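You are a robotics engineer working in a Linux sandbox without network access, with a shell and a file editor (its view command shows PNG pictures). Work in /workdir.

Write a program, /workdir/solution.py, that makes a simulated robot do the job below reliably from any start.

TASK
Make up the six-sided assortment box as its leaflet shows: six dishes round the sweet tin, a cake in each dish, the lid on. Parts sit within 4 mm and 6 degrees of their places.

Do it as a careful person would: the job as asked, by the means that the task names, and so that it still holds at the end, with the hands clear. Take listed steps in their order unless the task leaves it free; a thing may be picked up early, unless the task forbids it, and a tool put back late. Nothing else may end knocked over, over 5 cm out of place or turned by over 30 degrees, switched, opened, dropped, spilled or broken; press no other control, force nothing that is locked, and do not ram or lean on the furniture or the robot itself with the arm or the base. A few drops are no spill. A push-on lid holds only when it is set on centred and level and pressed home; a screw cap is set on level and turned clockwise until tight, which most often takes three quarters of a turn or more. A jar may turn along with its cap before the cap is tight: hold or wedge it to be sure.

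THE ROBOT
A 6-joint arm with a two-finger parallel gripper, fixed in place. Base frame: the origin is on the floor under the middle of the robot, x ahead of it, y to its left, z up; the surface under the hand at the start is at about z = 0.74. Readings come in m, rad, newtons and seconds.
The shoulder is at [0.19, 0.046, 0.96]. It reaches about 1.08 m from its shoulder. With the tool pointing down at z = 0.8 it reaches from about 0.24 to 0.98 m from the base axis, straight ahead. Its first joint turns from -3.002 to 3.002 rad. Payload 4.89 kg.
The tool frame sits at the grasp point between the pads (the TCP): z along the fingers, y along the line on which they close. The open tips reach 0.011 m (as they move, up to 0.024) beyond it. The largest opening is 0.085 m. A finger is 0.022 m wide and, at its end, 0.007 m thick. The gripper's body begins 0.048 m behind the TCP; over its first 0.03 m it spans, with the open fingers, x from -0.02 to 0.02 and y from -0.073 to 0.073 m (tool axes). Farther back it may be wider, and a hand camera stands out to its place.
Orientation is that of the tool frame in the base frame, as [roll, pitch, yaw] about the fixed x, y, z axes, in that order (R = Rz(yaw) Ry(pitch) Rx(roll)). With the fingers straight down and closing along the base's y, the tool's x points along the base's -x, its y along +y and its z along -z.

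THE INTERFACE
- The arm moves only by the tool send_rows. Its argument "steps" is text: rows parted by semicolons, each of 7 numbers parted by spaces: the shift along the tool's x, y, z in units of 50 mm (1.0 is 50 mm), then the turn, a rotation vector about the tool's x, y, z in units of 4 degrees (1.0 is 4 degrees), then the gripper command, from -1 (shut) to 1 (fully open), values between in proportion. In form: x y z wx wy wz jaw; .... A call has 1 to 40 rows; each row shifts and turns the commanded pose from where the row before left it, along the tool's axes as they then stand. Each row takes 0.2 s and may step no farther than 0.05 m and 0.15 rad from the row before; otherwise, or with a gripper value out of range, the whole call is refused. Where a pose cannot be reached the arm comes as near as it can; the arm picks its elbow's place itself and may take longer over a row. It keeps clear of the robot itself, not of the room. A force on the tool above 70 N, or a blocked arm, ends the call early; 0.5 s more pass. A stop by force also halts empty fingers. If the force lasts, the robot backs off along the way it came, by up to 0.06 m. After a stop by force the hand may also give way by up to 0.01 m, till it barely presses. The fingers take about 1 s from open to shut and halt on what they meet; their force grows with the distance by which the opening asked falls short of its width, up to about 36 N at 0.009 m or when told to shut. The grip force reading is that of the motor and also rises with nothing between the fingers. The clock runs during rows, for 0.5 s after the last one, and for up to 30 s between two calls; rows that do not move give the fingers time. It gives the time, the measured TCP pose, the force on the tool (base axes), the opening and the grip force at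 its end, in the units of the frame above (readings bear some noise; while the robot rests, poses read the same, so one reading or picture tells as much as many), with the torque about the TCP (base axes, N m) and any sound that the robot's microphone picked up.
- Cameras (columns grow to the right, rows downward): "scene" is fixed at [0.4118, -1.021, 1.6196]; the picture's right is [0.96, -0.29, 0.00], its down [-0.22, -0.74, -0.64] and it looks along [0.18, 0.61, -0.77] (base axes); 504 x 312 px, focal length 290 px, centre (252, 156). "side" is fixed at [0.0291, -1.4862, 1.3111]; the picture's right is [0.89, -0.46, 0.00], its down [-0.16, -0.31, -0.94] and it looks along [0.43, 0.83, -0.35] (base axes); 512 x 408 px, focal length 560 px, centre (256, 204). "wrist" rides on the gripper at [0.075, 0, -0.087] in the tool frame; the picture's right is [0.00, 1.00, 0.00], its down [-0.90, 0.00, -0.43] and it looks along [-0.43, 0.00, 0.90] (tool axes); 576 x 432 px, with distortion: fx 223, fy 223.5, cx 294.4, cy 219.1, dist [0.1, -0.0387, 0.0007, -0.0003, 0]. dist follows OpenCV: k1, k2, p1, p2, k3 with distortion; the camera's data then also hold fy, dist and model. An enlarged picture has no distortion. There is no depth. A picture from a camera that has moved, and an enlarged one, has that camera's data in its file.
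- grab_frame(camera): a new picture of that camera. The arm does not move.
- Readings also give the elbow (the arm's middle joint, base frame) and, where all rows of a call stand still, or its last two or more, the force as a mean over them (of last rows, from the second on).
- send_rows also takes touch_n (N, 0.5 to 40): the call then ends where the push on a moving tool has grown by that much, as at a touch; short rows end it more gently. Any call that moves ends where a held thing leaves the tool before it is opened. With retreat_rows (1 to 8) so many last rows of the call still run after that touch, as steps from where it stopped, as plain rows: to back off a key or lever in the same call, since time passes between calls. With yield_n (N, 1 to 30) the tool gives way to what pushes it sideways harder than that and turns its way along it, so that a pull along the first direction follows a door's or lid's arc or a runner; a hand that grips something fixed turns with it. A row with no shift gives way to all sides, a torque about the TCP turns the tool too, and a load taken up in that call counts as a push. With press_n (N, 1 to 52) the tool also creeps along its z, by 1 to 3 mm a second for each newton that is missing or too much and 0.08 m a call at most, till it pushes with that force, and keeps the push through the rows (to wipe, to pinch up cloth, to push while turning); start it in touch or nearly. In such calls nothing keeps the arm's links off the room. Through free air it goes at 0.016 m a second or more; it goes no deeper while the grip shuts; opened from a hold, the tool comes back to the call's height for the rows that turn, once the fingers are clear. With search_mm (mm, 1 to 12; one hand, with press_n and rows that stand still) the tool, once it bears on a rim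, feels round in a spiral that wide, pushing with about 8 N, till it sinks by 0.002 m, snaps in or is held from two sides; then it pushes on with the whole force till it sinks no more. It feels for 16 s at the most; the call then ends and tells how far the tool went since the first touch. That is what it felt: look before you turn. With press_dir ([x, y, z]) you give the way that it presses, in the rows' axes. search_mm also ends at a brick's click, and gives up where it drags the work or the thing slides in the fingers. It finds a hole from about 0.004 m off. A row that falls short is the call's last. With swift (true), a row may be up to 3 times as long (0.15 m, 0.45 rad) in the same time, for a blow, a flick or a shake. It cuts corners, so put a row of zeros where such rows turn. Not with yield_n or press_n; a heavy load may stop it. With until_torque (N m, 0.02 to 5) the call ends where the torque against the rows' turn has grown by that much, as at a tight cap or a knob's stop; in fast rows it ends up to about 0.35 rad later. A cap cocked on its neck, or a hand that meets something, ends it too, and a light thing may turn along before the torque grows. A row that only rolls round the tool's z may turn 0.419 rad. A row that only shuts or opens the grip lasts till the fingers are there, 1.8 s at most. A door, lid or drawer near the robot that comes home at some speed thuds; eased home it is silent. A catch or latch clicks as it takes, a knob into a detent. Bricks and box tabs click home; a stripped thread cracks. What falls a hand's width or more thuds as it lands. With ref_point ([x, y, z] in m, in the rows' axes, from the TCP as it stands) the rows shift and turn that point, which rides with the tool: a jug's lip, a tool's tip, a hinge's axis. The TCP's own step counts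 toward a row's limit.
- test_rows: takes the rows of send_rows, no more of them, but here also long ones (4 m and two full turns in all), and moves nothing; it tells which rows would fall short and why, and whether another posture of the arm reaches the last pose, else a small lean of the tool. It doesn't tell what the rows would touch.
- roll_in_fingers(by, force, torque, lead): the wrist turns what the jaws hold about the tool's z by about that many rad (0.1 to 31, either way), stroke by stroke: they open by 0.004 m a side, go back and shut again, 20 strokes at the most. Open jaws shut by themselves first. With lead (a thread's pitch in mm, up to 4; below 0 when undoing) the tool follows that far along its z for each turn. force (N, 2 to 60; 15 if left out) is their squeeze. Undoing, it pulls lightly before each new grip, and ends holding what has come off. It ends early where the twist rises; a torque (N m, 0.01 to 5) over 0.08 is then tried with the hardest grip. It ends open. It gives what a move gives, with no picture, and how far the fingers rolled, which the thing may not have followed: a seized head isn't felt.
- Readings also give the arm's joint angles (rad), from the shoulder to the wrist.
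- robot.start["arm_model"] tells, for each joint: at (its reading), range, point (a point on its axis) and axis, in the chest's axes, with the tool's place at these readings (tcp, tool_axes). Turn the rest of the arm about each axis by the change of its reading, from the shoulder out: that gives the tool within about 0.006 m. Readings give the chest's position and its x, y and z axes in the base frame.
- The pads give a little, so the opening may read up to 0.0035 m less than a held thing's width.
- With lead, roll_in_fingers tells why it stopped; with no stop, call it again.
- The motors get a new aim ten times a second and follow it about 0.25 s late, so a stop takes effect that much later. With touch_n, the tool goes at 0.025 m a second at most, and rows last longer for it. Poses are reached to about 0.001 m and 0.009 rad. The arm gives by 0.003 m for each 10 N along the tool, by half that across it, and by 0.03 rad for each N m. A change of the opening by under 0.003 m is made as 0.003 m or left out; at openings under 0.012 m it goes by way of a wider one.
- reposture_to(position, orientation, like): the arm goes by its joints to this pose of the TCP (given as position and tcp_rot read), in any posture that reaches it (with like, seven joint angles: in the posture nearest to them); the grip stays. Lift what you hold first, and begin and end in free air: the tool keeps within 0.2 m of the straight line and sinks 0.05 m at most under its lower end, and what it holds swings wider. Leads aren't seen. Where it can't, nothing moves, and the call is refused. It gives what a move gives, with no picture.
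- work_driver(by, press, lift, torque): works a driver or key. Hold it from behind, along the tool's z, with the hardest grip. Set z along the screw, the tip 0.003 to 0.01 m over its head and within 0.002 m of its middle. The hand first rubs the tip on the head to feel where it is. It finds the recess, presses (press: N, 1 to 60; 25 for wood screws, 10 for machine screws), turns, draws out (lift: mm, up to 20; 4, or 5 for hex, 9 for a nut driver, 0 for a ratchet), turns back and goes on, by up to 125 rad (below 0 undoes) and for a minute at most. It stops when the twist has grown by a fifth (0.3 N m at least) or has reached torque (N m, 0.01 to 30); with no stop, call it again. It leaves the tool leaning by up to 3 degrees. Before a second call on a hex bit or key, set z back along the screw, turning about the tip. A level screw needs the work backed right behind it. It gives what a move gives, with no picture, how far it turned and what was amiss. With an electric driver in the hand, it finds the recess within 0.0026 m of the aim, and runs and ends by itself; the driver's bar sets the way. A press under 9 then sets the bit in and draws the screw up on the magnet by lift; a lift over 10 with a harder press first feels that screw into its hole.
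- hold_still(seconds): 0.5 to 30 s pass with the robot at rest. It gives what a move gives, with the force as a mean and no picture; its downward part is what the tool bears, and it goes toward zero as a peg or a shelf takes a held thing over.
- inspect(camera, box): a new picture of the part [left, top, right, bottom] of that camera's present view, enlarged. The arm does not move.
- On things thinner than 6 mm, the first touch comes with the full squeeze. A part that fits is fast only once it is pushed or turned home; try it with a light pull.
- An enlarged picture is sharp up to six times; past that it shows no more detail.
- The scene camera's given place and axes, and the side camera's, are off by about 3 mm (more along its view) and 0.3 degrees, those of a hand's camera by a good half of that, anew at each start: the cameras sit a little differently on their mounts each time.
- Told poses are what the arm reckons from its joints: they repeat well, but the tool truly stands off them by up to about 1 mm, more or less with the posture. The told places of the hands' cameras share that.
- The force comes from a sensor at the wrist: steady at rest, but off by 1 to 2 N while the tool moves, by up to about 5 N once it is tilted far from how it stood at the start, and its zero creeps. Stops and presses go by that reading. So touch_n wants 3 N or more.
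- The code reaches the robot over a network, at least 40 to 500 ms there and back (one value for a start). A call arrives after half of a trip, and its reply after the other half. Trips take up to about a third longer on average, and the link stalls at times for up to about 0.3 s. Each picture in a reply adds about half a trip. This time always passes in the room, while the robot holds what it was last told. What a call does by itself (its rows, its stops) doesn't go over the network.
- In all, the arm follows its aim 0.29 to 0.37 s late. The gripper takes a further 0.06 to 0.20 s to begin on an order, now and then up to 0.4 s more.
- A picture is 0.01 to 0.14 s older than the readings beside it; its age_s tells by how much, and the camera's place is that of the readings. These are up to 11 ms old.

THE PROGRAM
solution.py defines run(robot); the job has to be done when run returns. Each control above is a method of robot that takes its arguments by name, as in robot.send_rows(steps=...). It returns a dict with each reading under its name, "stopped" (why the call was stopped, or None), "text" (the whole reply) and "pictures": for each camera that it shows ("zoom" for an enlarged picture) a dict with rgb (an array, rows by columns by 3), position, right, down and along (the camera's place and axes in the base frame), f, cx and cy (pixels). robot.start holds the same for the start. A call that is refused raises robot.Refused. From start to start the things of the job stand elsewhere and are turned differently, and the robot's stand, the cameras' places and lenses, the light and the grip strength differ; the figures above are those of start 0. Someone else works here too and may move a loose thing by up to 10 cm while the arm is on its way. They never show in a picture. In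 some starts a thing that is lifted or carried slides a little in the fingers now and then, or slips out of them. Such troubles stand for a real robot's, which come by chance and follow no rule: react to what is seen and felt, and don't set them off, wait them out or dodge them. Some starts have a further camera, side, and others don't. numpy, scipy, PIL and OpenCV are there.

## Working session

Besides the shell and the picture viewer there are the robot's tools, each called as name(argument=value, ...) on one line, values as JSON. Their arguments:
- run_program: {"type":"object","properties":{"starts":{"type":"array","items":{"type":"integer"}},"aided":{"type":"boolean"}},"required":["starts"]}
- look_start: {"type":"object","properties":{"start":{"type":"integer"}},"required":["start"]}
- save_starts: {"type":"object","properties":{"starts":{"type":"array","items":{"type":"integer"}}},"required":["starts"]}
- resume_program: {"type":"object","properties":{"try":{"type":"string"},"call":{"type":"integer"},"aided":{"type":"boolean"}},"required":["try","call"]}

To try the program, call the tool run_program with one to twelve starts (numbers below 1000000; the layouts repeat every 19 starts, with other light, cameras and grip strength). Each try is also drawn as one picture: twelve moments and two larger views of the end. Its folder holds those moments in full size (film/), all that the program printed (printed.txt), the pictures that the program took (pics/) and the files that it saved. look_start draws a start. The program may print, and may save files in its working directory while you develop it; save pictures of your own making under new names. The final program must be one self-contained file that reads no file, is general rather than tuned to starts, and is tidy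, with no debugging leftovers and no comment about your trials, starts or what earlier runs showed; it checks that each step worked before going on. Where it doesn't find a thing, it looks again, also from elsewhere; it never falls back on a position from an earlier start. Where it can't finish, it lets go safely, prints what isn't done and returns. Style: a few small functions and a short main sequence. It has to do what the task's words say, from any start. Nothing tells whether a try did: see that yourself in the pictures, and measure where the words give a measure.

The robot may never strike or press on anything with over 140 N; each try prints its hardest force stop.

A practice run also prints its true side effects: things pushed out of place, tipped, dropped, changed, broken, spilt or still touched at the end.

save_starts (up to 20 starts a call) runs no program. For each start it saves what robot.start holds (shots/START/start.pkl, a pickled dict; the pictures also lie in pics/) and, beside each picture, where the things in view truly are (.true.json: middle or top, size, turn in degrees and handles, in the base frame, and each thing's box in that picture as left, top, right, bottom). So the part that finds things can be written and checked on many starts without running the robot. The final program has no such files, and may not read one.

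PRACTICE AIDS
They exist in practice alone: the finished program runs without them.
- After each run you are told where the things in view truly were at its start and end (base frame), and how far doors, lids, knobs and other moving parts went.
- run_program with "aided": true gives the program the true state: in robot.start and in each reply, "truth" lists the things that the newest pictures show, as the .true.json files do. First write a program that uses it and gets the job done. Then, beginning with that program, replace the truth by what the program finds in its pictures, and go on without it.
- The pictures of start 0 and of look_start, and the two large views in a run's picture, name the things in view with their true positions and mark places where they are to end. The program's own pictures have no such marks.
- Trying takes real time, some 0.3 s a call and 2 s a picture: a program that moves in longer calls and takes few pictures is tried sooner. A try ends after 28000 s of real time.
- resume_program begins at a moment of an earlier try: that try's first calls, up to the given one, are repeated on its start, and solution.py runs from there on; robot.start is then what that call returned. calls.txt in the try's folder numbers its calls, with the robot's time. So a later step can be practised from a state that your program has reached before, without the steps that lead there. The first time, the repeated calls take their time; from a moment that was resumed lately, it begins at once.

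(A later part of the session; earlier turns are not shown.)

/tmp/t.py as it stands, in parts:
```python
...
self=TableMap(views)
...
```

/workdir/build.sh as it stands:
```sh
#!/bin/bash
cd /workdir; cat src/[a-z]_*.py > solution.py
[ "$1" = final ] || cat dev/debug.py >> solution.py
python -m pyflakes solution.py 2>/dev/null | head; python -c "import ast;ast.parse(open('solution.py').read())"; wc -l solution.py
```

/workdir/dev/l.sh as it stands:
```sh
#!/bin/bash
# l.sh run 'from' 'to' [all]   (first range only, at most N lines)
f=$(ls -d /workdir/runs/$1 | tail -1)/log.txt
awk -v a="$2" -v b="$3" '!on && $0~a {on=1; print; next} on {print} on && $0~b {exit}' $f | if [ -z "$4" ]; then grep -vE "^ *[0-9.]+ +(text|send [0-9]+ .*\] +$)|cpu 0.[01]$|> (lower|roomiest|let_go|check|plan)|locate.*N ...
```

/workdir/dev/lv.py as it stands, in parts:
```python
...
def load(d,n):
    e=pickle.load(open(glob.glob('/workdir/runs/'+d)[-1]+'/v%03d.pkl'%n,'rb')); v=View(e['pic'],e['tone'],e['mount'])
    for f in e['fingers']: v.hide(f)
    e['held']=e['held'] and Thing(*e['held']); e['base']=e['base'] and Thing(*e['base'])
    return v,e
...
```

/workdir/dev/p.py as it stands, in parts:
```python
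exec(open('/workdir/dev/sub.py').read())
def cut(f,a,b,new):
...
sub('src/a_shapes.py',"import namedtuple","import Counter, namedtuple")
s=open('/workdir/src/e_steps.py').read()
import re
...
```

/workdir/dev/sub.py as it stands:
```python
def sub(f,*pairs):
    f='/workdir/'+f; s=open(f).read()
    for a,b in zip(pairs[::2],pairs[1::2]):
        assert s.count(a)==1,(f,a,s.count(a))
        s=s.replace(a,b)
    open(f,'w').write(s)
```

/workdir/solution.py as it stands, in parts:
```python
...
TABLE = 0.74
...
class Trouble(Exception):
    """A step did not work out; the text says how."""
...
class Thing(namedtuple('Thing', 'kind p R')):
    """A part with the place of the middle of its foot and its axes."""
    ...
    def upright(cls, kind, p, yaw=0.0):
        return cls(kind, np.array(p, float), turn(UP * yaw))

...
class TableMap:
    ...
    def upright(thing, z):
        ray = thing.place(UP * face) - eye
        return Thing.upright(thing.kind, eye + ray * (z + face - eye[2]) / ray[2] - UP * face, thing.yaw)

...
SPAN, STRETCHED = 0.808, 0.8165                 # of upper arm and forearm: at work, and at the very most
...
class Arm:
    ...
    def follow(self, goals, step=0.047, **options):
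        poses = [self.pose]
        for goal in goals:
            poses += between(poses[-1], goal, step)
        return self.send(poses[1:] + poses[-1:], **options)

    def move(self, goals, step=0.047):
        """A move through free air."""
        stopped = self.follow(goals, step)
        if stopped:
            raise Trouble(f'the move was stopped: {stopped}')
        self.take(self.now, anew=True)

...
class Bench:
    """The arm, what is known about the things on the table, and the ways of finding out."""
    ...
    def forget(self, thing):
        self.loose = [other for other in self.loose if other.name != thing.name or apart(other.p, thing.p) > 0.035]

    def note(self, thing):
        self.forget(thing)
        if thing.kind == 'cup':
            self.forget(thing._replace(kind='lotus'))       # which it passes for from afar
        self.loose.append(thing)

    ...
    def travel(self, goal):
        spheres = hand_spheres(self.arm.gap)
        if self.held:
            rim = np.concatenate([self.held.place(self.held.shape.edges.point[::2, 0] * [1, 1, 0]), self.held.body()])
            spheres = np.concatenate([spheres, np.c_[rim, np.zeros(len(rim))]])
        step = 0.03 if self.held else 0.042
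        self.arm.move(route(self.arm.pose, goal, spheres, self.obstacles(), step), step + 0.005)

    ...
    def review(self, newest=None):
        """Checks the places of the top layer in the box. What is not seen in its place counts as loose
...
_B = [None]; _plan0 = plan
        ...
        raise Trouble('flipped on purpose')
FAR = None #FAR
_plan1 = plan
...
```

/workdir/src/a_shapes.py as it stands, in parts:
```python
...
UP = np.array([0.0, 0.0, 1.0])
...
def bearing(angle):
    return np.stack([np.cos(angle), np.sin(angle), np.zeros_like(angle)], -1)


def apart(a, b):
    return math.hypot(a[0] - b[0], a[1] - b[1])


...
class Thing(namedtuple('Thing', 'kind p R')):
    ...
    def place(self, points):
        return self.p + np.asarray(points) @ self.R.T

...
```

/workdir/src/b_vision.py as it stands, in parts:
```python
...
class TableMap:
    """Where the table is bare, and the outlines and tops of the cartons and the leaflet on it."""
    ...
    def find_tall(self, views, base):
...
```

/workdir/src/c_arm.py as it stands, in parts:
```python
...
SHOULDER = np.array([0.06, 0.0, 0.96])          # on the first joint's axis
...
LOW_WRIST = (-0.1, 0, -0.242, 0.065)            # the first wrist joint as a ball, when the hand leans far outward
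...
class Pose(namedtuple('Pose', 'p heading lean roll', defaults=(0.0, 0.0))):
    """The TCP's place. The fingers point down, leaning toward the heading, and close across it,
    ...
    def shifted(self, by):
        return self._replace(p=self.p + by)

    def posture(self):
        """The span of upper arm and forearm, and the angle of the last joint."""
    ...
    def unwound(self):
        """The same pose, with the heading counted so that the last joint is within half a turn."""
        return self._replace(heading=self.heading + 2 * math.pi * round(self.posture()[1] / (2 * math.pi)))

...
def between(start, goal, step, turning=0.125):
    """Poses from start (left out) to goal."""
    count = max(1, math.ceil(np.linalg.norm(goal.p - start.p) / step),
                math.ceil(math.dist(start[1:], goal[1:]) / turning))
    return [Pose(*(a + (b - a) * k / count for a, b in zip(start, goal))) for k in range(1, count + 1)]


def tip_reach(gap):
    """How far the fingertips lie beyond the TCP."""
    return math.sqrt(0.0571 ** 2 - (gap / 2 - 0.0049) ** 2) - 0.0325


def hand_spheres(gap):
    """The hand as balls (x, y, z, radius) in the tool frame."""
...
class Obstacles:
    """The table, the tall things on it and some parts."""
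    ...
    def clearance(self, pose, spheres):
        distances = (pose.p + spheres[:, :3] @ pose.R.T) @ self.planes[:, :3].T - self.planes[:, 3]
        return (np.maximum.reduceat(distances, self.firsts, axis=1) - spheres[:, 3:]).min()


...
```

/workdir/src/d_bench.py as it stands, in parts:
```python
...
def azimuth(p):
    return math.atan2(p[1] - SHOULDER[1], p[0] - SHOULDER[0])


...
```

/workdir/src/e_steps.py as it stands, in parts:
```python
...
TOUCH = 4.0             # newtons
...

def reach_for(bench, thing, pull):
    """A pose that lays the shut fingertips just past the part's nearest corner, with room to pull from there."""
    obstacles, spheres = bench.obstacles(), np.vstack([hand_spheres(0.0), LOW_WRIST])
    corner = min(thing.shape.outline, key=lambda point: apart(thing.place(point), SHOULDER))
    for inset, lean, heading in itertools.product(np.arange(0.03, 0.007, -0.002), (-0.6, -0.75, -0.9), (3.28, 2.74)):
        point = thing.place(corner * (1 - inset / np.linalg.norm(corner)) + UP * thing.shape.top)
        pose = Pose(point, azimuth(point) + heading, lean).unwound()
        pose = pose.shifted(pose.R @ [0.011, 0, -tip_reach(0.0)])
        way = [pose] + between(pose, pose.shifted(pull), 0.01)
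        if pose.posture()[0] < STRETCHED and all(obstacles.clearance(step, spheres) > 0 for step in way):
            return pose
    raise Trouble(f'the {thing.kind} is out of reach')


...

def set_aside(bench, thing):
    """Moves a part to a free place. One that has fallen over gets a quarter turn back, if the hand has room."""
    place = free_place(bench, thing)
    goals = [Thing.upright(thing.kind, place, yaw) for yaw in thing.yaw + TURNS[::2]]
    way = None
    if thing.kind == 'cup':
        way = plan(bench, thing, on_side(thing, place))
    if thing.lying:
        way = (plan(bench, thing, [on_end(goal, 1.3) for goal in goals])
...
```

resume_program(try="040_start53", call=213)

```text
start 53: the program ran to its end; ended at 487 s after 26 calls; force stops 0; side effects: none; picture: runs/044_start53/film.png
truly, at the start (base frame, m): assortment box base middle [0.815, 0.027, 0.752], turned -88.0 degrees; wedge dish middle [0.592, 0.255, 0.749], turned -154.0 degrees; wedge dish middle [0.542, 0.405, 0.749], turned 139.0 degrees; wedge dish middle [0.731, 0.261, 0.749], turned 91.0 degrees; wedge dish middle [0.757, 0.468, 0.749], turned -89.0 degrees; wedge dish middle [0.869, 0.287, 0.749], turned -85.0 degrees; wedge dish middle [1.0, 0.394, 0.749], turned -102.0 degrees; lotus cake middle [0.469, -0.099, 0.755], turned 51.0 degrees; mung bean cake middle [0.632, -0.274, 0.761], turned -90.0 degrees; taro cake middle [0.504, -0.017, 0.755], turned -131.0 degrees; lotus cake middle [0.63, 0.075, 0.759], turned -80.0 degrees; mung bean cake middle [0.539, 0.103, 0.755], turned 104.0 degrees; taro cake middle [0.478, -0.313, 0.755], turned -158.0 degrees; round sweet tin middle [0.442, -0.202, 0.762], turned -83.0 degrees; assortment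 box lid middle [0.83, -0.235, 0.778], turned -60.0 degrees; cake board middle [0.632, -0.16, 0.743], turned -90.0 degrees
truly, at the end (base frame, m): assortment box base middle [0.814, 0.028, 0.752], turned -89.0 degrees; wedge dish middle [0.849, 0.089, 0.754], turned -29.0 degrees; wedge dish middle [0.778, 0.087, 0.754], turned 31.0 degrees; wedge dish middle [0.884, 0.03, 0.754], turned -89.0 degrees; wedge dish middle [0.78, -0.033, 0.754], turned 151.0 degrees; wedge dish middle [0.744, 0.027, 0.754], turned 91.0 degrees; wedge dish middle [1.1, 0.392, 0.749], turned -102.0 degrees; lotus cake middle [0.469, -0.099, 0.755], turned 51.0 degrees; mung bean cake middle [0.632, -0.274, 0.761], turned -90.0 degrees; taro cake middle [0.504, -0.017, 0.755], turned -131.0 degrees; lotus cake middle [0.63, 0.075, 0.759], turned -80.0 degrees; mung bean cake middle [0.539, 0.103, 0.755], turned 104.0 degrees; taro cake middle [0.478, -0.313, 0.755], turned -158.0 degrees; round sweet tin middle [0.442, -0.202, 0.762], turned -83.0 degrees; assortment box lid middle [0.83, -0.235, 0.778], turned -60.0 degrees
Not done: the base was not found. Still to pack: dish, dish, dish, dish, dish, dish, tin, lotus, mung, taro, lotus, mung, taro, lid
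t 487 views 11 packed 0
```

```bash
cd /workdir && ./build.sh && cat >> solution.py <<'E'
_spot = spot
def spot(views, kind, *a, **k):
    if kind == 'base' and _B[0].base is None: return [Thing.upright('base', [0.814, 0.028, TABLE], 0.02)]
    return _spot(views, kind, *a, **k)
_face = Bench.face_leaflet
def _fl(self): _face(self); self.review()
Bench.face_leaflet = _fl
E
```

```text
1588 solution.py
```

resume_program(try="040_start53", call=213)

```text
start 53: the program ran to its end; ended at 1414 s after 421 calls; force stops 0; side effects: none; picture: runs/045_start53/film.png
truly, at the start (base frame, m): assortment box base middle [0.815, 0.027, 0.752], turned -88.0 degrees; wedge dish middle [0.592, 0.255, 0.749], turned -154.0 degrees; wedge dish middle [0.542, 0.405, 0.749], turned 139.0 degrees; wedge dish middle [0.731, 0.261, 0.749], turned 91.0 degrees; wedge dish middle [0.757, 0.468, 0.749], turned -89.0 degrees; wedge dish middle [0.869, 0.287, 0.749], turned -85.0 degrees; wedge dish middle [1.0, 0.394, 0.749], turned -102.0 degrees; lotus cake middle [0.469, -0.099, 0.755], turned 51.0 degrees; mung bean cake middle [0.632, -0.274, 0.761], turned -90.0 degrees; taro cake middle [0.504, -0.017, 0.755], turned -131.0 degrees; lotus cake middle [0.63, 0.075, 0.759], turned -80.0 degrees; mung bean cake middle [0.539, 0.103, 0.755], turned 104.0 degrees; taro cake middle [0.478, -0.313, 0.755], turned -158.0 degrees; round sweet tin middle [0.442, -0.202, 0.762], turned -83.0 degrees; assortment box lid middle [0.83, -0.235, 0.778], turned -60.0 degrees; cake board middle [0.632, -0.16, 0.743], turned -90.0 degrees
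truly, at the end (base frame, m): assortment box base middle [0.814, 0.028, 0.752], turned -89.0 degrees; wedge dish middle [0.849, 0.089, 0.754], turned -29.0 degrees; wedge dish middle [0.778, 0.087, 0.754], turned 31.0 degrees; wedge dish middle [0.884, 0.03, 0.754], turned -89.0 degrees; wedge dish middle [0.78, -0.033, 0.754], turned 151.0 degrees; wedge dish middle [0.744, 0.027, 0.754], turned 91.0 degrees; wedge dish middle [1.1, 0.392, 0.749], turned -102.0 degrees; lotus cake middle [0.469, -0.099, 0.755], turned 51.0 degrees; mung bean cake middle [0.632, -0.274, 0.761], turned -90.0 degrees; taro cake middle [0.504, -0.017, 0.755], turned -131.0 degrees; lotus cake middle [0.63, 0.075, 0.759], turned -80.0 degrees; mung bean cake middle [0.539, 0.103, 0.755], turned 104.0 degrees; taro cake middle [0.478, -0.313, 0.755], turned -158.0 degrees; round sweet tin middle [0.442, -0.202, 0.762], turned -83.0 degrees; assortment box lid middle [0.83, -0.235, 0.778], turned -60.0 degrees
Part 6: the dish is out of reach.
Part 6: the dish is out of reach.
Part 6: the dish is out of reach.
Part 6: the dish is out of reach.
Part 6: the dish is out of reach.
Part 6: the dish is out of reach.
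Part 6: the dish is out of reach.
Part 6: the dish is out of reach.
Part 6: the dish is out of reach.
Part 6: the dish is out of reach.
Part 6: the dish is out of reach.
Part 6: the dish is out of reach.
Part 6: the dish is out of reach.
Part 6: the dish is out of reach.
Not done: the dish could not be put in its place. Still to pack: dish, tin, lotus, mung, taro, lotus, mung, taro, lid
t 1414 views 194 packed 5
```

```bash
cd /workdir && grep -E "draw_near|loose" runs/045_start53/log.txt | head -4 | cut -c1-600; cat > dev/t53.py <<'E'
exec(open('/workdir/dev/lv.py').read())
vs=[]
for n in range(1,30):
    v,e=load('045_start53',n)
    if e['who']=='sweep' and e['base'] is not None and len(vs)<6: vs.append(v); base=e['base']
tm=TableMap(vs,[]); tm.find_tall(vs,base)
np.set_printoptions(precision=3)
for o,h in tm.tall: print(o[:,:2].round(2).tolist(),h)
pickle.dump(tm.tall,open('dev/tall53.pkl','wb'))
E
python3 dev/t53.py | cut -c1-400
```

```text
 509.8   loose dish(1092.6 389.5 z0.0 y-10.0 t0.0) dish(624.6 -338.5 z0.0 y0.0 t0.0) dish(624.6 9.5 z0.0 y0.0 t0.0) tin(443.6 -202.5 z0.0 y0.0 t0.0) lotus(632.6 73.5 z0.0 y0.0 t0.0) lotus(470.6 -100.5 z0.0 y0.0 t0.0) mung(632.6 -274.5 z0.0 y0.0 t0.0) mung(539.6 103.5 z0.0 y0.0 t0.0) taro(479.6 -313.5 z0.0 y0.0 t0.0) taro(506.6 -16.5 z0.0 y0.0 t0.0) lid(829.6 -235.7 z0.0 y29.8 t0.0) tall [([0.84, -0.56], 0.835), ([0.82, 0.67], 0.835), ([1.11, 0.06], 1.01)]
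 559.1   loose dish(1094.9 388.0 z0.0 y-10.0 t0.0) tin(442.9 -201.0 z0.0 y0.0 t0.0) lotus(631.9 75.0 z0.0 y0.0 t0.0) lotus(472.9 -99.0 z0.0 y0.0 t0.0) mung(631.9 -273.0 z0.0 y0.0 t0.0) mung(541.9 105.0 z0.0 y0.0 t0.0) taro(478.9 -312.0 z0.0 y0.0 t0.0) taro(505.9 -18.0 z0.0 y0.0 t0.0) lid(829.6 -235.7 z0.0 y29.8 t0.0) tall [([0.84, -0.56], 0.835), ([0.82, 0.67], 0.835), ([1.11, 0.06], 1.01)]
 608.6   loose dish(1091.8 386.8 z0.0 y-10.0 t0.0) tin(442.8 -202.2 z0.0 y0.0 t0.0) lotus(631.8 73.8 z0.0 y0.0 t0.0) lotus(472.8 -100.2 z0.0 y0.0 t0.0) mung(631.8 -274.2 z0.0 y0.0 t0.0) mung(541.8 103.8 z0.0 y0.0 t0.0) taro(478.8 -313.2 z0.0 y0.0 t0.0) taro(505.8 -16.2 z0.0 y0.0 t0.0) lid(829.6 -235.7 z0.0 y29.8 t0.0) tall [([0.84, -0.56], 0.835), ([0.82, 0.67], 0.835), ([1.11, 0.06], 1.01)]
 608.6 > draw_near dish(1099.8 391.3 z0.0 y-12.1 t0.0)
[[1.04, -0.63], [1.04, -0.6], [1.02, -0.49], [1.01, -0.48], [0.95, -0.45], [0.62, -0.45], [0.62, -0.46], [0.61, -0.56], [0.62, -0.61], [0.64, -0.62], [0.7, -0.65], [1.02, -0.65], [1.03, -0.64]] 0.835
[[1.04, 0.73], [1.03, 0.74], [1.01, 0.75], [0.62, 0.75], [0.61, 0.74], [0.6, 0.73], [0.6, 0.7], [0.62, 0.56], [0.62, 0.55], [0.95, 0.55], [0.97, 0.56], [1.02, 0.62], [1.04, 0.69]] 0.835
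[[1.22, 0.28], [1.17, 0.29], [0.98, 0.26], [0.96, 0.25], [0.96, -0.16], [0.98, -0.17], [1.15, -0.17], [1.21, -0.14], [1.22, -0.14], [1.22, 0.28]] 1.01
```

```bash
cd /workdir && cat > dev/t53b.py <<'E'
exec(open('/workdir/dev/lv.py').read())
tall=pickle.load(open('dev/tall53.pkl','rb'))
thing=Thing.upright('dish',[1.0998,.3913,TABLE],math.radians(-12.1)); pull=-0.08*bearing(azimuth(thing.p))
spheres=np.vstack([hand_spheres(0.0), LOW_WRIST])
corner = min(thing.shape.outline, key=lambda point: apart(thing.place(point), SHOULDER))
for inset, lean, heading in itertools.product(np.arange(0.016, 0.007, -0.002), (-0.9,), (3.28, 2.74)):
    point = thing.place(corner * (1 - inset / np.linalg.norm(corner)) + UP * thing.shape.top)
    pose = Pose(point, azimuth(point) + heading, lean).unwound()
    pose = pose.shifted(pose.R @ [0.011, 0, -tip_reach(0.0)])
    way = [pose] + between(pose, pose.shifted(pull), 0.01)
    print('%.3f'%inset,lean,heading,'%.4f'%pose.posture()[0],*('%.4f'%min(o.clearance(s,spheres) for s in way) for o in (Obstacles(tall,[]),Obstacles([],[thing]))), [round(Obstacles(tall,[]).clearance(pose,s[None]),3) for s in spheres[-8:]])
E
python3 dev/t53b.py; grep -A3 -m1 "> draw_near" runs/045_start53/log.txt
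```

```text
0.016 -0.9 3.28 0.8180 -0.0056 0.0014 [np.float64(0.061), np.float64(0.027), np.float64(0.013), np.float64(0.011), np.float64(0.068), np.float64(0.065), np.float64(0.041), np.float64(0.052)]
0.016 -0.9 2.74 0.8349 0.0224 0.0014 [np.float64(0.066), np.float64(0.082), np.float64(0.087), np.float64(0.097), np.float64(0.086), np.float64(0.097), np.float64(0.045), np.float64(0.052)]
0.014 -0.9 3.28 0.8160 -0.0058 0.0014 [np.float64(0.06), np.float64(0.027), np.float64(0.014), np.float64(0.012), np.float64(0.068), np.float64(0.065), np.float64(0.04), np.float64(0.052)]
0.014 -0.9 2.74 0.8330 0.0224 0.0014 [np.float64(0.066), np.float64(0.082), np.float64(0.087), np.float64(0.097), np.float64(0.086), np.float64(0.097), np.float64(0.045), np.float64(0.052)]
0.012 -0.9 3.28 0.8140 -0.0055 0.0014 [np.float64(0.06), np.float64(0.026), np.float64(0.015), np.float64(0.013), np.float64(0.067), np.float64(0.065), np.float64(0.04), np.float64(0.052)]
0.012 -0.9 2.74 0.8310 0.0224 0.0014 [np.float64(0.066), np.float64(0.082), np.float64(0.087), np.float64(0.098), np.float64(0.086), np.float64(0.097), np.float64(0.045), np.float64(0.052)]
0.010 -0.9 3.28 0.8120 -0.0045 0.0014 [np.float64(0.06), np.float64(0.026), np.float64(0.016), np.float64(0.014), np.float64(0.067), np.float64(0.065), np.float64(0.04), np.float64(0.052)]
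0.010 -0.9 2.74 0.8290 0.0224 0.0014 [np.float64(0.066), np.float64(0.082), np.float64(0.087), np.float64(0.098), np.float64(0.085), np.float64(0.096), np.float64(0.045), np.float64(0.052)]
0.008 -0.9 3.28 0.8100 -0.0044 0.0014 [np.float64(0.06), np.float64(0.026), np.float64(0.017), np.float64(0.015), np.float64(0.067), np.float64(0.065), np.float64(0.04), np.float64(0.052)]
0.008 -0.9 2.74 0.8270 0.0224 0.0014 [np.float64(0.066), np.float64(0.082), np.float64(0.087), np.float64(0.099), np.float64(0.085), np.float64(0.096), np.float64(0.045), np.float64(0.052)]
 608.6 > draw_near dish(1099.8 391.3 z0.0 y-12.1 t0.0)
 608.6 ! draw_near the dish is out of reach
 608.6 ! set_aside the dish is out of reach
 608.6 ! move_in the dish is out of reach
```

```bash
cd /workdir && python3 - <<'E'
s=open('src/e_steps.py').read()
a=s.index('def reach_for'); b=s.index('def set_aside')
s=s[:a]+'''def reach_for(bench, thing):
    """A pose that lays the shut fingertips just past the part's nearest corner, and a free way to pull from there."""
    obstacles, spheres = bench.obstacles(), np.vstack([hand_spheres(0.0), LOW_WRIST])
    corner = min(thing.shape.outline, key=lambda point: apart(thing.place(point), SHOULDER))
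    insets, pulls = np.arange(0.03, 0.007, -0.002), -0.08 * bearing(azimuth(thing.p) + np.array([0, -0.45, 0.45]))
    for inset, lean, heading, pull in itertools.product(insets, (-0.6, -0.75, -0.9), (3.28, 2.74), pulls):
        point = thing.place(corner * (1 - inset / np.linalg.norm(corner)) + UP * thing.shape.top)
        pose = Pose(point, azimuth(point) + heading, lean).unwound()
        pose = pose.shifted(pose.R @ [0.011, 0, -tip_reach(0.0)])
        way = [pose.shifted(UP * 0.005 + share * pull) for share in np.linspace(0, 1, 9)]
        if pose.posture()[0] < STRETCHED and all(obstacles.clearance(step, spheres) > 0.005 for step in way):
            return pose, pull
    raise Trouble(f'the {thing.kind} is out of reach')


def draw_near(bench, thing):
    """Pulls a part that is too far off to be gripped toward the robot."""
    arm = bench.arm
    pose, pull = reach_for(bench, thing)
    arm.gap = 0.0
    bench.travel(pose.shifted(UP * 0.02))
    arm.follow([pose.shifted(UP * -0.007)], 0.003, touch_n=TOUCH)
    pressing = arm.pose.shifted(UP * -0.001)
    arm.follow([pressing, pressing.shifted(pull)], 0.005, touch_n=4 * TOUCH)
    arm.move([arm.pose.shifted(UP * 0.045)], 0.015)
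    bench.forget(thing)
    bench.note(thing._replace(p=thing.p + pull))


'''+s[b:]
open('src/e_steps.py','w').write(s)
E
cat > dev/shim53.py <<'E'
_spot = spot
def spot(views, kind, *a, **k):
    if kind == 'base' and _B[0].base is None: return [Thing.upright('base', [0.814, 0.028, TABLE], 0.02)]
    return _spot(views, kind, *a, **k)
_face = Bench.face_leaflet
def _fl(self): _face(self); self.review()
Bench.face_leaflet = _fl
E
./build.sh && cat dev/shim53.py >> solution.py && python3 - <<'E'
exec(open('/workdir/dev/lv.py').read())
tall=pickle.load(open('dev/tall53.pkl','rb'))
thing=Thing.upright('dish',[1.0998,.3913,TABLE],math.radians(-12.1))
class B: obstacles=lambda s: Obstacles(tall,[thing])
np.set_printoptions(precision=3); print(reach_for(B(),thing))
E
```

```text
1590 solution.py
(Pose(p=array([1.062, 0.379, 0.783]), heading=-2.6396073727352567, lean=-0.9, roll=0.0), array([-0.08 ,  0.007, -0.   ]))
```

resume_program(try="040_start53", call=213)

```text
start 53: the program ran to its end; ended at 1115 s after 349 calls; force stops 0; side effects: none; picture: runs/046_start53/film.png
truly, at the start (base frame, m): assortment box base middle [0.815, 0.027, 0.752], turned -88.0 degrees; wedge dish middle [0.592, 0.255, 0.749], turned -154.0 degrees; wedge dish middle [0.542, 0.405, 0.749], turned 139.0 degrees; wedge dish middle [0.731, 0.261, 0.749], turned 91.0 degrees; wedge dish middle [0.757, 0.468, 0.749], turned -89.0 degrees; wedge dish middle [0.869, 0.287, 0.749], turned -85.0 degrees; wedge dish middle [1.0, 0.394, 0.749], turned -102.0 degrees; lotus cake middle [0.469, -0.099, 0.755], turned 51.0 degrees; mung bean cake middle [0.632, -0.274, 0.761], turned -90.0 degrees; taro cake middle [0.504, -0.017, 0.755], turned -131.0 degrees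; lotus cake middle [0.63, 0.075, 0.759], turned -80.0 degrees; mung bean cake middle [0.539, 0.103, 0.755], turned 104.0 degrees; taro cake middle [0.478, -0.313, 0.755], turned -158.0 degrees; round sweet tin middle [0.442, -0.202, 0.762], turned -83.0 degrees; assortment box lid middle [0.83, -0.235, 0.778], turned -60.0 degrees; cake board middle [0.632, -0.16, 0.743], turned -90.0 degrees
truly, at the end (base frame, m): assortment box base middle [0.815, 0.028, 0.752], turned -88.0 degrees; wedge dish middle [0.849, 0.089, 0.754], turned -28.0 degrees; wedge dish middle [0.778, 0.087, 0.754], turned 31.0 degrees; wedge dish middle [0.885, 0.03, 0.754], turned -88.0 degrees; wedge dish middle [0.78, -0.034, 0.754], turned 152.0 degrees; wedge dish middle [0.745, 0.027, 0.754], turned 92.0 degrees; wedge dish middle [0.85, -0.032, 0.754], turned -148.0 degrees; lotus cake middle [0.738, 0.026, 0.764], turned 32.0 degrees; mung bean cake middle [0.779, -0.039, 0.764], turned -89.0 degrees; taro cake middle [0.775, 0.092, 0.764], turned -149.0 degrees; lotus cake middle [0.889, 0.029, 0.764], turned -89.0 degrees; mung bean cake middle [0.85, 0.094, 0.764], turned 92.0 degrees; taro cake middle [0.853, -0.036, 0.764], turned -148.0 degrees; round sweet tin middle [0.815, 0.028, 0.767], turned -82.0 degrees; assortment box lid middle [0.815, 0.028, 0.79], turned -89.0 degrees; cake board middle [0.632, -0.16, 0.743], turned -90.0 degrees
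Part 11: the move was stopped: stopped in row 2: the held thing left the tool; the commanded pose is now the measured one.
t 1114 views 124 packed 14
```

```bash
cd /workdir && W=170 N=18 dev/l.sh 046_start53 '> draw_near' '> pick_up' all
```

```text
 607.8 > draw_near dish(1099.6 391.0 z0.0 y-12.2 t0.0)
 630.4 send 50 [1061 379 z62.8 h-2.64 l-0.90 r0.00] gap 0/0.0 F17.9 err [-0.5 -0.9 -1.4] [2.3 7. 0.9] f [-1.5 -1.2 -1.4] 
 633.5 send 10 [1061 379 z35.8 h-2.64 l-0.90 r0.00] gap 0/0.0 F15.6 err [-0.5 0.5 0.6] [ 0.9 -6.3 1.3] f [-1.5 -1.3 1.8] T 
 638.0 send 18 [982 386 z34.8 h-2.64 l-0.90 r0.00] gap 0/0.0 F16.3 err [0.5 0.3 1. ] [ 1.3 -9.6 -0.3] f [ 0.1 -2.2 4.2] {'touch_n': 16.0} 
 640.0 send 5 [982 386 z79.8 h-2.64 l-0.90 r0.00] gap 0/0.0 F18.3 err [-0.1 1.1 -1.4] [-0. -4.6 -0.7] f [-1.6 -1.7 -1.9] 
 640.0 > move_in 5
 640.0 > examine dish(1019.9 398.2 z0.0 y-12.2 t0.0)
 642.9 send 9 [964 357 z124.7 h-2.36 l-0.30 r0.00] gap 85/85.2 F0.2 err [ 0.1 0.1 -0. ] [ 5.2 2.3 -3.7] f [ 0.6 -0.4 -1. ] 
 645.4 send 6 [899 422 z124.7 h-2.36 l-0.30 r0.00] gap 85/85.2 F0.1 err [-0.1 0. -0.5] [-2.4 -2.4 -4.5] f [ 0.1 -0.8 -1.1] 
 645.4 settle#39 settled dish(1019.9 398.2 z0.0 y-15.0 t0.0) -> dish(1019.9 397.9 z0.0 y-13.1 t0.0) 1.00 1.00 1.00
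 645.4 settle#39 settled dish(1018.4 398.2 z10.0 y-15.0 t0.0) -> dish(1019.9 397.9 z0.0 y-13.1 t0.0) 1.00 1.00 1.00
 645.4 settle#39 settled dish(1036.4 393.7 z10.0 y-135.0 t0.0) -> dish(1024.2 399.2 z0.0 y-133.1 t0.0) 0.62 0.15 0.75 0.50 0.49 0.51 0.50 0.50
 645.4 settle#39 settled dish(1015.4 380.2 z10.0 y115.0 t0.0) -> None 0.39 0.12 0.17 0.33 0.34 0.37 0.34 0.29
 645.4 settle#39 settled dish(1025.9 414.7 z10.0 y-145.0 t0.0) -> None 0.13 0.09 0.13 0.14 0.13 0.14 0.21 0.22
 645.4 settle#39 settled dish(1085.9 381.7 z10.0 y165.0 t0.0) -> None 0.40 0.41 0.41 0.41 0.41 0.41 0.41 0.41
 645.4 settle#39 settled dish(1046.9 378.7 z10.0 y-135.0 t0.0) -> None 0.32 0.32 0.32 0.33 0.32 0.31 0.31 0.31
 645.4 < examine dish(1019.9 397.9 z0.0 y-13.1 t0.0) cpu 3.7
 645.4 > plan dish(1019.9 397.9 z0.0 y-13.1 t0.0) . False
```

View /workdir/runs/046_start53/film.png

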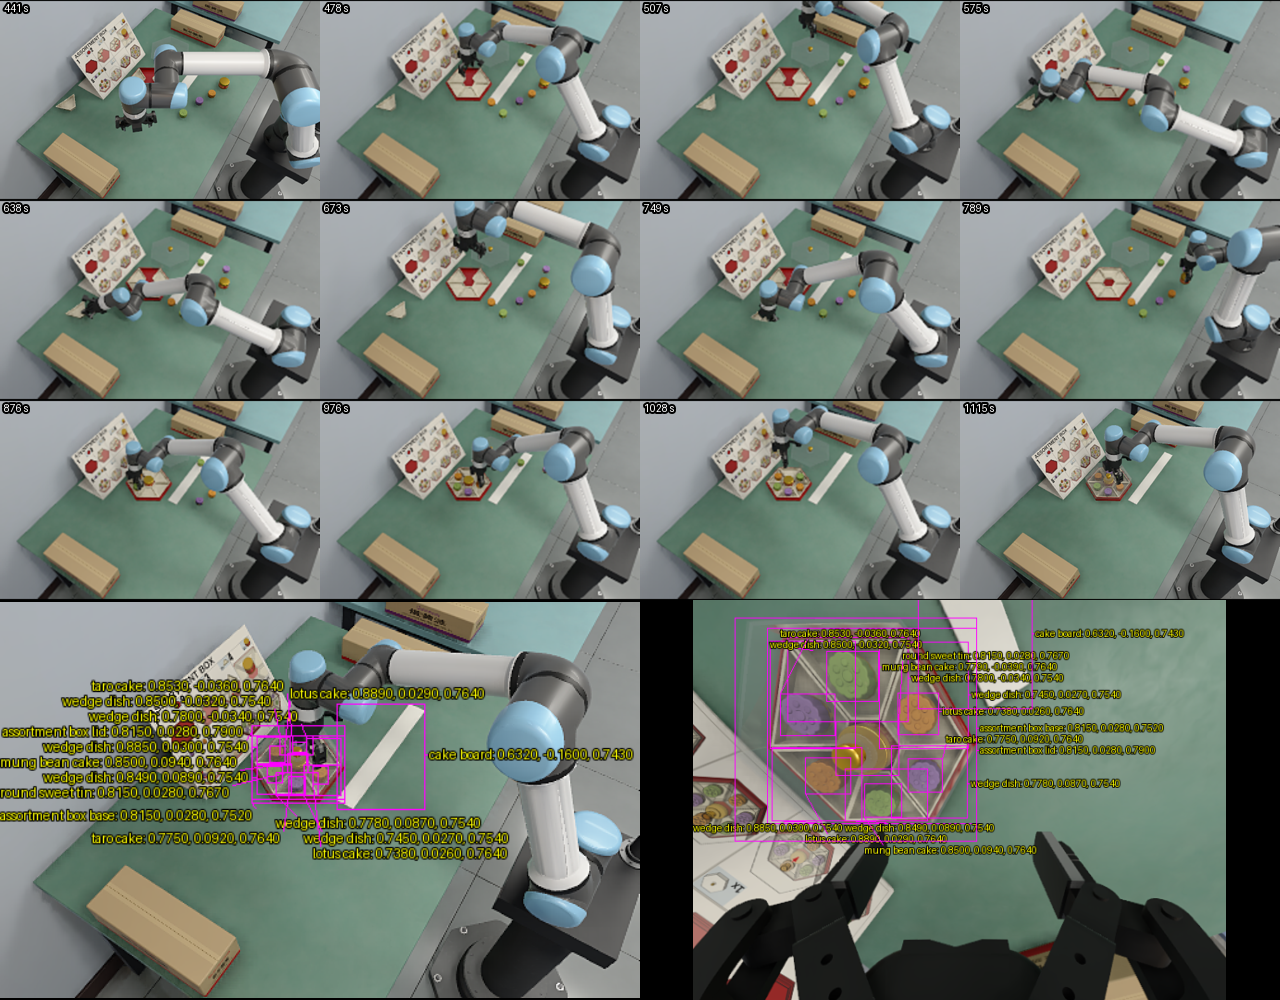

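```bash
cd /workdir && ./build.sh && sed -i "s/FAR = None #FAR/FAR = 0.765 #FAR/" solution.py
```

```text
1590 solution.py
```

run_program(starts=[19,37,22,24], aided=true)

```text
start 19: the program ran to its end; ended at 1416 s after 708 calls; force stops 0; side effects: none; picture: runs/047_start19/film.png
truly, at the start (base frame, m): assortment box base middle [0.811, -0.381, 0.752], turned -94.0 degrees; wedge dish middle [0.597, -0.171, 0.749], turned 66.0 degrees; wedge dish middle [0.528, 0.0, 0.749], turned 147.0 degrees; wedge dish middle [0.733, -0.123, 0.749], turned 84.0 degrees; wedge dish middle [0.719, 0.049, 0.749], turned -70.0 degrees; wedge dish middle [0.89, -0.146, 0.749], turned -79.0 degrees; wedge dish middle [0.87, 0.008, 0.749], turned 106.0 degrees; lotus cake middle [0.583, -0.328, 0.755], turned 160.0 degrees; mung bean cake middle [0.531, -0.761, 0.755], turned -84.0 degrees; taro cake middle [0.497, -0.364, 0.755], turned -162.0 degrees; lotus cake middle [0.61, -0.439, 0.761], turned 158.0 degrees; mung bean cake middle [0.478, -0.48, 0.755], turned -153.0 degrees; taro cake middle [0.522, -0.678, 0.755], turned -97.0 degrees; round sweet tin middle [0.83, -0.674, 0.762], turned -88.0 degrees; assortment box lid middle [0.83, -0.635, 0.778], turned -60.0 degrees; flat sweet carton middle [0.79, 0.22, 0.785], turned 0.0 degrees
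truly, at the end (base frame, m): assortment box base middle [0.81, -0.379, 0.752], turned -95.0 degrees; wedge dish middle [0.781, -0.316, 0.754], turned 26.0 degrees; wedge dish middle [0.838, -0.443, 0.754], turned -155.0 degrees; wedge dish middle [0.879, -0.384, 0.754], turned -95.0 degrees; wedge dish middle [0.769, -0.436, 0.754], turned 146.0 degrees; wedge dish middle [0.849, -0.322, 0.754], turned -35.0 degrees; wedge dish middle [0.74, -0.374, 0.754], turned 85.0 degrees; lotus cake middle [0.583, -0.328, 0.755], turned 160.0 degrees; mung bean cake middle [0.531, -0.761, 0.755], turned -84.0 degrees; taro cake middle [0.497, -0.364, 0.755], turned -162.0 degrees; lotus cake middle [0.61, -0.439, 0.761], turned 158.0 degrees; mung bean cake middle [0.478, -0.48, 0.755], turned -153.0 degrees; taro cake middle [0.522, -0.678, 0.755], turned -97.0 degrees; round sweet tin middle [0.83, -0.674, 0.762], turned -88.0 degrees; assortment box lid middle [0.824, -0.631, 0.778], turned -59.0 degrees; cake board middle [0.632, -0.56, 0.743], turned -90.0 degrees
Not done: the tin could not be put in its place. Still to pack: tin, lotus, mung, taro, lotus, mung, taro, lid
t 1416 views 276 packed 6
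err d1.3/0 d1.2/0 d0.7/1 d1.1/0 d0.9/1 d1.7/0 t295.7/0 l279.9/13 m408.7/2 t286.2/7 l141.9/13 m291.7/2 t354.5/7 l252.4/24

start 37: the program ran to its end; ended at 982 s after 516 calls; force stops 0; side effects: none; picture: runs/047_start37/film.png
truly, at the start (base frame, m): assortment box base middle [0.768, -0.408, 0.752], turned -87.0 degrees; wedge dish middle [0.447, -0.235, 0.749], turned 135.0 degrees; wedge dish middle [0.708, 0.0, 0.749], turned 127.0 degrees; wedge dish middle [0.659, -0.181, 0.749], turned 81.0 degrees; wedge dish middle [0.506, 0.018, 0.749], turned -84.0 degrees; wedge dish middle [0.834, -0.159, 0.749], turned -90.0 degrees; wedge dish middle [0.939, -0.058, 0.749], turned 83.0 degrees; lotus cake middle [0.572, -0.496, 0.761], turned -101.0 degrees; mung bean cake middle [0.487, -0.841, 0.755], turned -144.0 degrees; taro cake middle [0.471, -0.386, 0.755], turned 79.0 degrees; lotus cake middle [0.565, -0.656, 0.761], turned -16.0 degrees; mung bean cake middle [0.549, -0.58, 0.76], turned 150.0 degrees; taro cake middle [0.411, -0.624, 0.755], turned -10.0 degrees; round sweet tin middle [0.774, -0.705, 0.762], turned -104.0 degrees; assortment box lid middle [0.779, -0.701, 0.778], turned -61.0 degrees; cake board middle [0.582, -0.61, 0.743], turned -90.0 degrees
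truly, at the end (base frame, m): assortment box base middle [0.767, -0.407, 0.752], turned -88.0 degrees; wedge dish middle [0.731, -0.347, 0.754], turned 32.0 degrees; wedge dish middle [0.697, -0.409, 0.754], turned 92.0 degrees; wedge dish middle [0.8, -0.344, 0.754], turned -28.0 degrees; wedge dish middle [0.734, -0.468, 0.754], turned 153.0 degrees; wedge dish middle [0.837, -0.404, 0.754], turned -88.0 degrees; wedge dish middle [0.804, -0.466, 0.754], turned -148.0 degrees; lotus cake middle [0.843, -0.404, 0.764], turned -88.0 degrees; mung bean cake middle [0.732, -0.472, 0.764], turned 153.0 degrees; taro cake middle [0.727, -0.343, 0.764], turned 92.0 degrees; lotus cake middle [0.693, -0.408, 0.764], turned -28.0 degrees; mung bean cake middle [0.802, -0.341, 0.764], turned -148.0 degrees; taro cake middle [0.807, -0.471, 0.764], turned -28.0 degrees; round sweet tin middle [0.767, -0.406, 0.767], turned -102.0 degrees; assortment box lid middle [0.768, -0.407, 0.79], turned -88.0 degrees; cake board middle [0.582, -0.61, 0.743], turned -90.0 degrees
Part 6: the move was stopped: stopped in row 7: the held thing left the tool; the commanded pose is now the measured one.
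t 981 views 178 packed 14
err d0.6/0 d1.2/0 d1.3/0 d0.4/0 d0.8/1 d0.4/0 t1.0/0 l1.1/0 m0.3/0 t0.5/0 l1.9/0 m1.2/1 t0.5/0 l1.0/0

start 22: the program ran to its end; ended at 734 s after 395 calls; force stops 0; side effects: none; picture: runs/047_start22/film.png
truly, at the start (base frame, m): assortment box base middle [0.827, -0.025, 0.752], turned -87.0 degrees; wedge dish middle [0.527, 0.121, 0.749], turned 26.0 degrees; wedge dish middle [0.54, 0.262, 0.749], turned 179.0 degrees; wedge dish middle [0.695, 0.196, 0.749], turned 150.0 degrees; wedge dish middle [0.68, 0.395, 0.749], turned -30.0 degrees; wedge dish middle [0.855, 0.226, 0.749], turned -115.0 degrees; wedge dish middle [1.013, 0.332, 0.749], turned -101.0 degrees; lotus cake middle [0.654, 0.007, 0.761], turned 173.0 degrees; mung bean cake middle [0.624, -0.33, 0.761], turned 88.0 degrees; taro cake middle [0.632, -0.172, 0.761], turned -90.0 degrees; lotus cake middle [0.589, -0.461, 0.755], turned 4.0 degrees; mung bean cake middle [0.522, -0.092, 0.755], turned -39.0 degrees; taro cake middle [0.504, -0.18, 0.755], turned -103.0 degrees; round sweet tin middle [0.524, -0.331, 0.762], turned 42.0 degrees; assortment box lid middle [0.83, -0.285, 0.778], turned -60.0 degrees; cake board middle [0.632, -0.21, 0.743], turned -90.0 degrees
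truly, at the end (base frame, m): assortment box base middle [0.827, -0.024, 0.752], turned -88.0 degrees; wedge dish middle [0.791, 0.036, 0.754], turned 32.0 degrees; wedge dish middle [0.757, -0.025, 0.754], turned 92.0 degrees; wedge dish middle [0.86, 0.038, 0.754], turned -28.0 degrees; wedge dish middle [0.795, -0.085, 0.754], turned 152.0 degrees; wedge dish middle [0.897, -0.021, 0.754], turned -88.0 degrees; wedge dish middle [0.865, -0.082, 0.754], turned -148.0 degrees; lotus cake middle [0.903, -0.02, 0.764], turned -147.0 degrees; mung bean cake middle [0.792, -0.088, 0.764], turned 94.0 degrees; taro cake middle [0.789, 0.039, 0.764], turned -86.0 degrees; lotus cake middle [0.754, -0.027, 0.764], turned 33.0 degrees; mung bean cake middle [0.864, 0.043, 0.764], turned -27.0 degrees; taro cake middle [0.866, -0.086, 0.764], turned -88.0 degrees; round sweet tin middle [0.829, -0.022, 0.767], turned 42.0 degrees; assortment box lid middle [0.828, -0.024, 0.79], turned -88.0 degrees; assortment box leaflet middle [1.064, 0.0, 0.873], turned -90.0 degrees
Part 3: the move was stopped: stopped in row 5: the held thing left the tool; the commanded pose is now the measured one.
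t 733 views 128 packed 14
err d0.6/0 d0.2/0 d1.3/0 d1.4/0 d1.2/0 d1.6/0 t2.8/0 l1.7/1 m2.0/1 t1.8/2 l2.0/1 m2.2/2 t1.8/0 l1.0/0

start 24: the program ran to its end; ended at 999 s after 545 calls; force stops 0; side effects: none; picture: runs/047_start24/film.png
truly, at the start (base frame, m): assortment box base middle [0.752, 0.093, 0.752], turned -88.0 degrees; wedge dish middle [0.472, 0.282, 0.749], turned -90.0 degrees; wedge dish middle [0.559, 0.481, 0.749], turned 30.0 degrees; wedge dish middle [0.691, 0.318, 0.749], turned 107.0 degrees; wedge dish middle [0.718, 0.502, 0.749], turned -77.0 degrees; wedge dish middle [0.827, 0.339, 0.749], turned 74.0 degrees; wedge dish middle [0.987, 0.433, 0.749], turned -136.0 degrees; lotus cake middle [0.504, 0.112, 0.755], turned 172.0 degrees; mung bean cake middle [0.582, -0.224, 0.761], turned -90.0 degrees; taro cake middle [0.496, -0.077, 0.755], turned -126.0 degrees; lotus cake middle [0.504, -0.17, 0.755], turned -111.0 degrees; mung bean cake middle [0.494, 0.001, 0.755], turned -49.0 degrees; taro cake middle [0.504, -0.258, 0.755], turned 114.0 degrees; round sweet tin middle [0.428, -0.216, 0.762], turned 95.0 degrees; assortment box lid middle [0.78, -0.185, 0.778], turned -60.0 degrees; cake board middle [0.582, -0.11, 0.743], turned -90.0 degrees
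truly, at the end (base frame, m): assortment box base middle [0.753, 0.095, 0.752], turned -89.0 degrees; wedge dish middle [0.717, 0.155, 0.754], turned 31.0 degrees; wedge dish middle [0.684, 0.093, 0.754], turned 91.0 degrees; wedge dish middle [0.823, 0.096, 0.754], turned -89.0 degrees; wedge dish middle [0.718, 0.034, 0.754], turned 151.0 degrees; wedge dish middle [0.788, 0.156, 0.754], turned -29.0 degrees; wedge dish middle [0.987, 0.433, 0.749], turned -136.0 degrees; lotus cake middle [0.504, 0.112, 0.755], turned 172.0 degrees; mung bean cake middle [0.582, -0.224, 0.761], turned -90.0 degrees; taro cake middle [0.496, -0.077, 0.755], turned -126.0 degrees; lotus cake middle [0.504, -0.17, 0.755], turned -111.0 degrees; mung bean cake middle [0.494, 0.001, 0.755], turned -49.0 degrees; taro cake middle [0.504, -0.258, 0.755], turned 114.0 degrees; round sweet tin middle [0.428, -0.216, 0.762], turned 95.0 degrees; assortment box lid middle [0.78, -0.185, 0.778], turned -60.0 degrees
Part 6: the dish is out of reach.
Part 6: the dish is out of reach.
Part 6: the dish is out of reach.
Part 6: the dish is out of reach.
Part 6: the dish is out of reach.
Part 6: the dish is out of reach.
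Part 6: the dish is out of reach.
Part 6: the dish is out of reach.
Part 6: the dish is out of reach.
Part 6: the dish is out of reach.
Part 6: the dish is out of reach.
Part 6: the dish is out of reach.
Part 6: the dish is out of reach.
Part 6: the dish is out of reach.
Not done: the dish could not be put in its place. Still to pack: dish, tin, lotus, mung, taro, lotus, mung, taro, lid
t 999 views 230 packed 5
err d0.2/0 d1.1/0 d0.1/0 d1.3/0 d1.1/0 d69.8/0 t449.8/0 l324.4/21 m335.7/20 t321.7/23 l175.0/21 m224.4/20 t314.6/23 l281.3/29
```

```bash
cd /workdir && for s in 19 37 22; do echo == $s; grep -v " text " runs/047_start$s/log.txt | grep -A3 "> draw_near" | grep -v "^--" | sed 's/  */ /g; s/the commanded pose is now the measured one//; s/gap 0.0.0 F[0-9.]* //' | cut -c1-175 | head -$([ $s = 19 ] && echo 9 || echo 12); done; grep "> draw_near" runs/047_start19/log.txt | tail -2; grep -A12 "> draw_near tin" runs/047_start37/log.txt | grep "< examine"
```

```text
== 19
 346.8 > draw_near lid(829.5 -635.1 z0.0 y28.7 t0.0)
 367.0 send 53 [776 -542 z96.3 h-3.65 l-0.60 r0.00] err [-0.2 -0.3 0.2] [-3.6 -0.3 4. ] f [ 0.6 -0.3 0.8] 
 370.0 send 11 [776 -542 z69.3 h-3.65 l-0.60 r0.00] err [-1.2 -0.3 5.1] [-2.6 1.5 -6. ] f [ 1.1 -0.2 0.8] {'touch_n': 4.0} STOP stopped in row 11: the force on the tool change
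 374.6 send 19 [713 -491 z73.4 h-3.66 l-0.60 r0.00] err [ 0.4 -1. -0.8] [-1. -1.7 -0. ] f [ 1. -0.8 0.7] {'touch_n': 16.0} 
 429.4 > draw_near lid(825.8 -631.8 z0.0 y30.3 t0.0)
 446.7 send 42 [770 -540 z96.3 h-3.65 l-0.60 r0.00] err [ 0.1 -2.7 -2.3] [ 0.3 3.3 -2.5] f [0.6 0.1 0.9] 
 449.4 send 10 [770 -540 z69.3 h-3.65 l-0.60 r0.00] err [ 0.4 -0.9 5.1] [ 0.3 3.3 -2.5] f [ 1.4 -1.2 1.5] {'touch_n': 4.0} STOP stopped in row 10: the force on the tool change
 454.0 send 19 [708 -490 z73.4 h-3.66 l-0.60 r0.00] err [ 0.2 -0.5 0.1] [-0. 0. -0.] f [ 1.4 -0.4 0.1] {'touch_n': 16.0} 
 508.8 > draw_near lid(825.9 -631.4 z0.0 y30.4 t0.0)
== 37
 491.8 > draw_near lid(778.8 -701.3 z0.0 y29.8 t0.0)
 512.2 send 54 [724 -609 z96.3 h-3.74 l-0.60 r0.00] err [ 0.4 0.9 -2.3] [-1.1 0.7 0.3] f [-1.4 0. 0.7] 
 514.8 send 10 [724 -609 z69.3 h-3.74 l-0.60 r0.00] err [0.2 0. 5. ] [-1.1 0.7 0.3] f [-0.5 -0.2 1. ] {'touch_n': 4.0} STOP stopped in row 10: the force on the tool changed by
 519.3 send 18 [666 -553 z73.3 h-3.74 l-0.60 r0.00] err [-0.6 -0.6 0.7] [-1.1 -1.6 -2. ] f [ 0.1 -1. 3.6] {'touch_n': 16.0} 
 646.0 > draw_near tin(773.8 -705.3 z0.0 y0.0 t0.0)
 666.4 send 54 [768 -701 z89.3 h-3.78 l-0.75 r0.00] err [ 1.4 -0.6 0.5] [0.8 3.1 4.8] f [-0.8 -0.3 0.4] 
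 669.4 send 11 [768 -701 z62.3 h-3.78 l-0.75 r0.00] err [ 0.5 -0.2 6. ] [-2.1 -0.9 4.8] f [-1.1 0.1 0.8] {'touch_n': 4.0} STOP stopped in row 11: the force on the tool changed
 674.1 send 19 [711 -645 z67.3 h-3.78 l-0.75 r0.00] err [0.1 0.1 0.9] [-2.4 -0.7 -1.4] f [-0.4 -1.3 2.7] {'touch_n': 16.0} 
== 22
 345.8 > draw_near dish(1013.5 332.6 z0.0 y-11.0 t0.0)
 370.5 send 49 [998 328 z65.3 h-2.67 l-0.60 r0.00] err [0.9 1.2 1. ] [ 0.5 -2. 1.5] f [0.1 0.1 1.1] 
 373.6 send 11 [998 328 z38.3 h-2.67 l-0.60 r0.00] err [ 0. -0.3 -0.4] [ 2.1 -1.2 2.7] f [0.4 0.9 1.3] {'touch_n': 4.0} 
 378.1 send 18 [922 301 z37.3 h-2.67 l-0.60 r0.00] err [-0.1 -0.5 -0.6] [ 0.5 -2. 1.5] f [0.9 0. 0.7] {'touch_n': 16.0} 
1304.3 > draw_near lid(823.2 -631.1 z0.0 y30.7 t0.0)
1386.5 > draw_near lid(822.9 -631.1 z0.0 y29.9 t0.0)
 681.5 < examine tin(717.0 -648.9 z0.0 y0.0 t0.0) cpu 0.3
```

```bash
cd /workdir && python3 - <<'E'
exec(open('dev/sub.py').read())
sub('src/e_steps.py','''    arm.follow([pose.shifted(UP * -0.007)], 0.003, touch_n=TOUCH)
    pressing = arm.pose.shifted(UP * -0.001)
    arm.follow([pressing, pressing.shifted(pull)], 0.005, touch_n=4 * TOUCH)
''','''    touched = arm.follow([pose.shifted(UP * -0.008)], 0.003, touch_n=TOUCH)
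    pressing = arm.pose.shifted(UP * -0.0025 * bool(touched))
    arm.follow([pressing, pressing.shifted(pull)], 0.005, touch_n=5 * TOUCH)
''')
E
./build.sh && sed -i "s/FAR = None #FAR/FAR = 0.79 #FAR/" solution.py
```

```text
1590 solution.py
```

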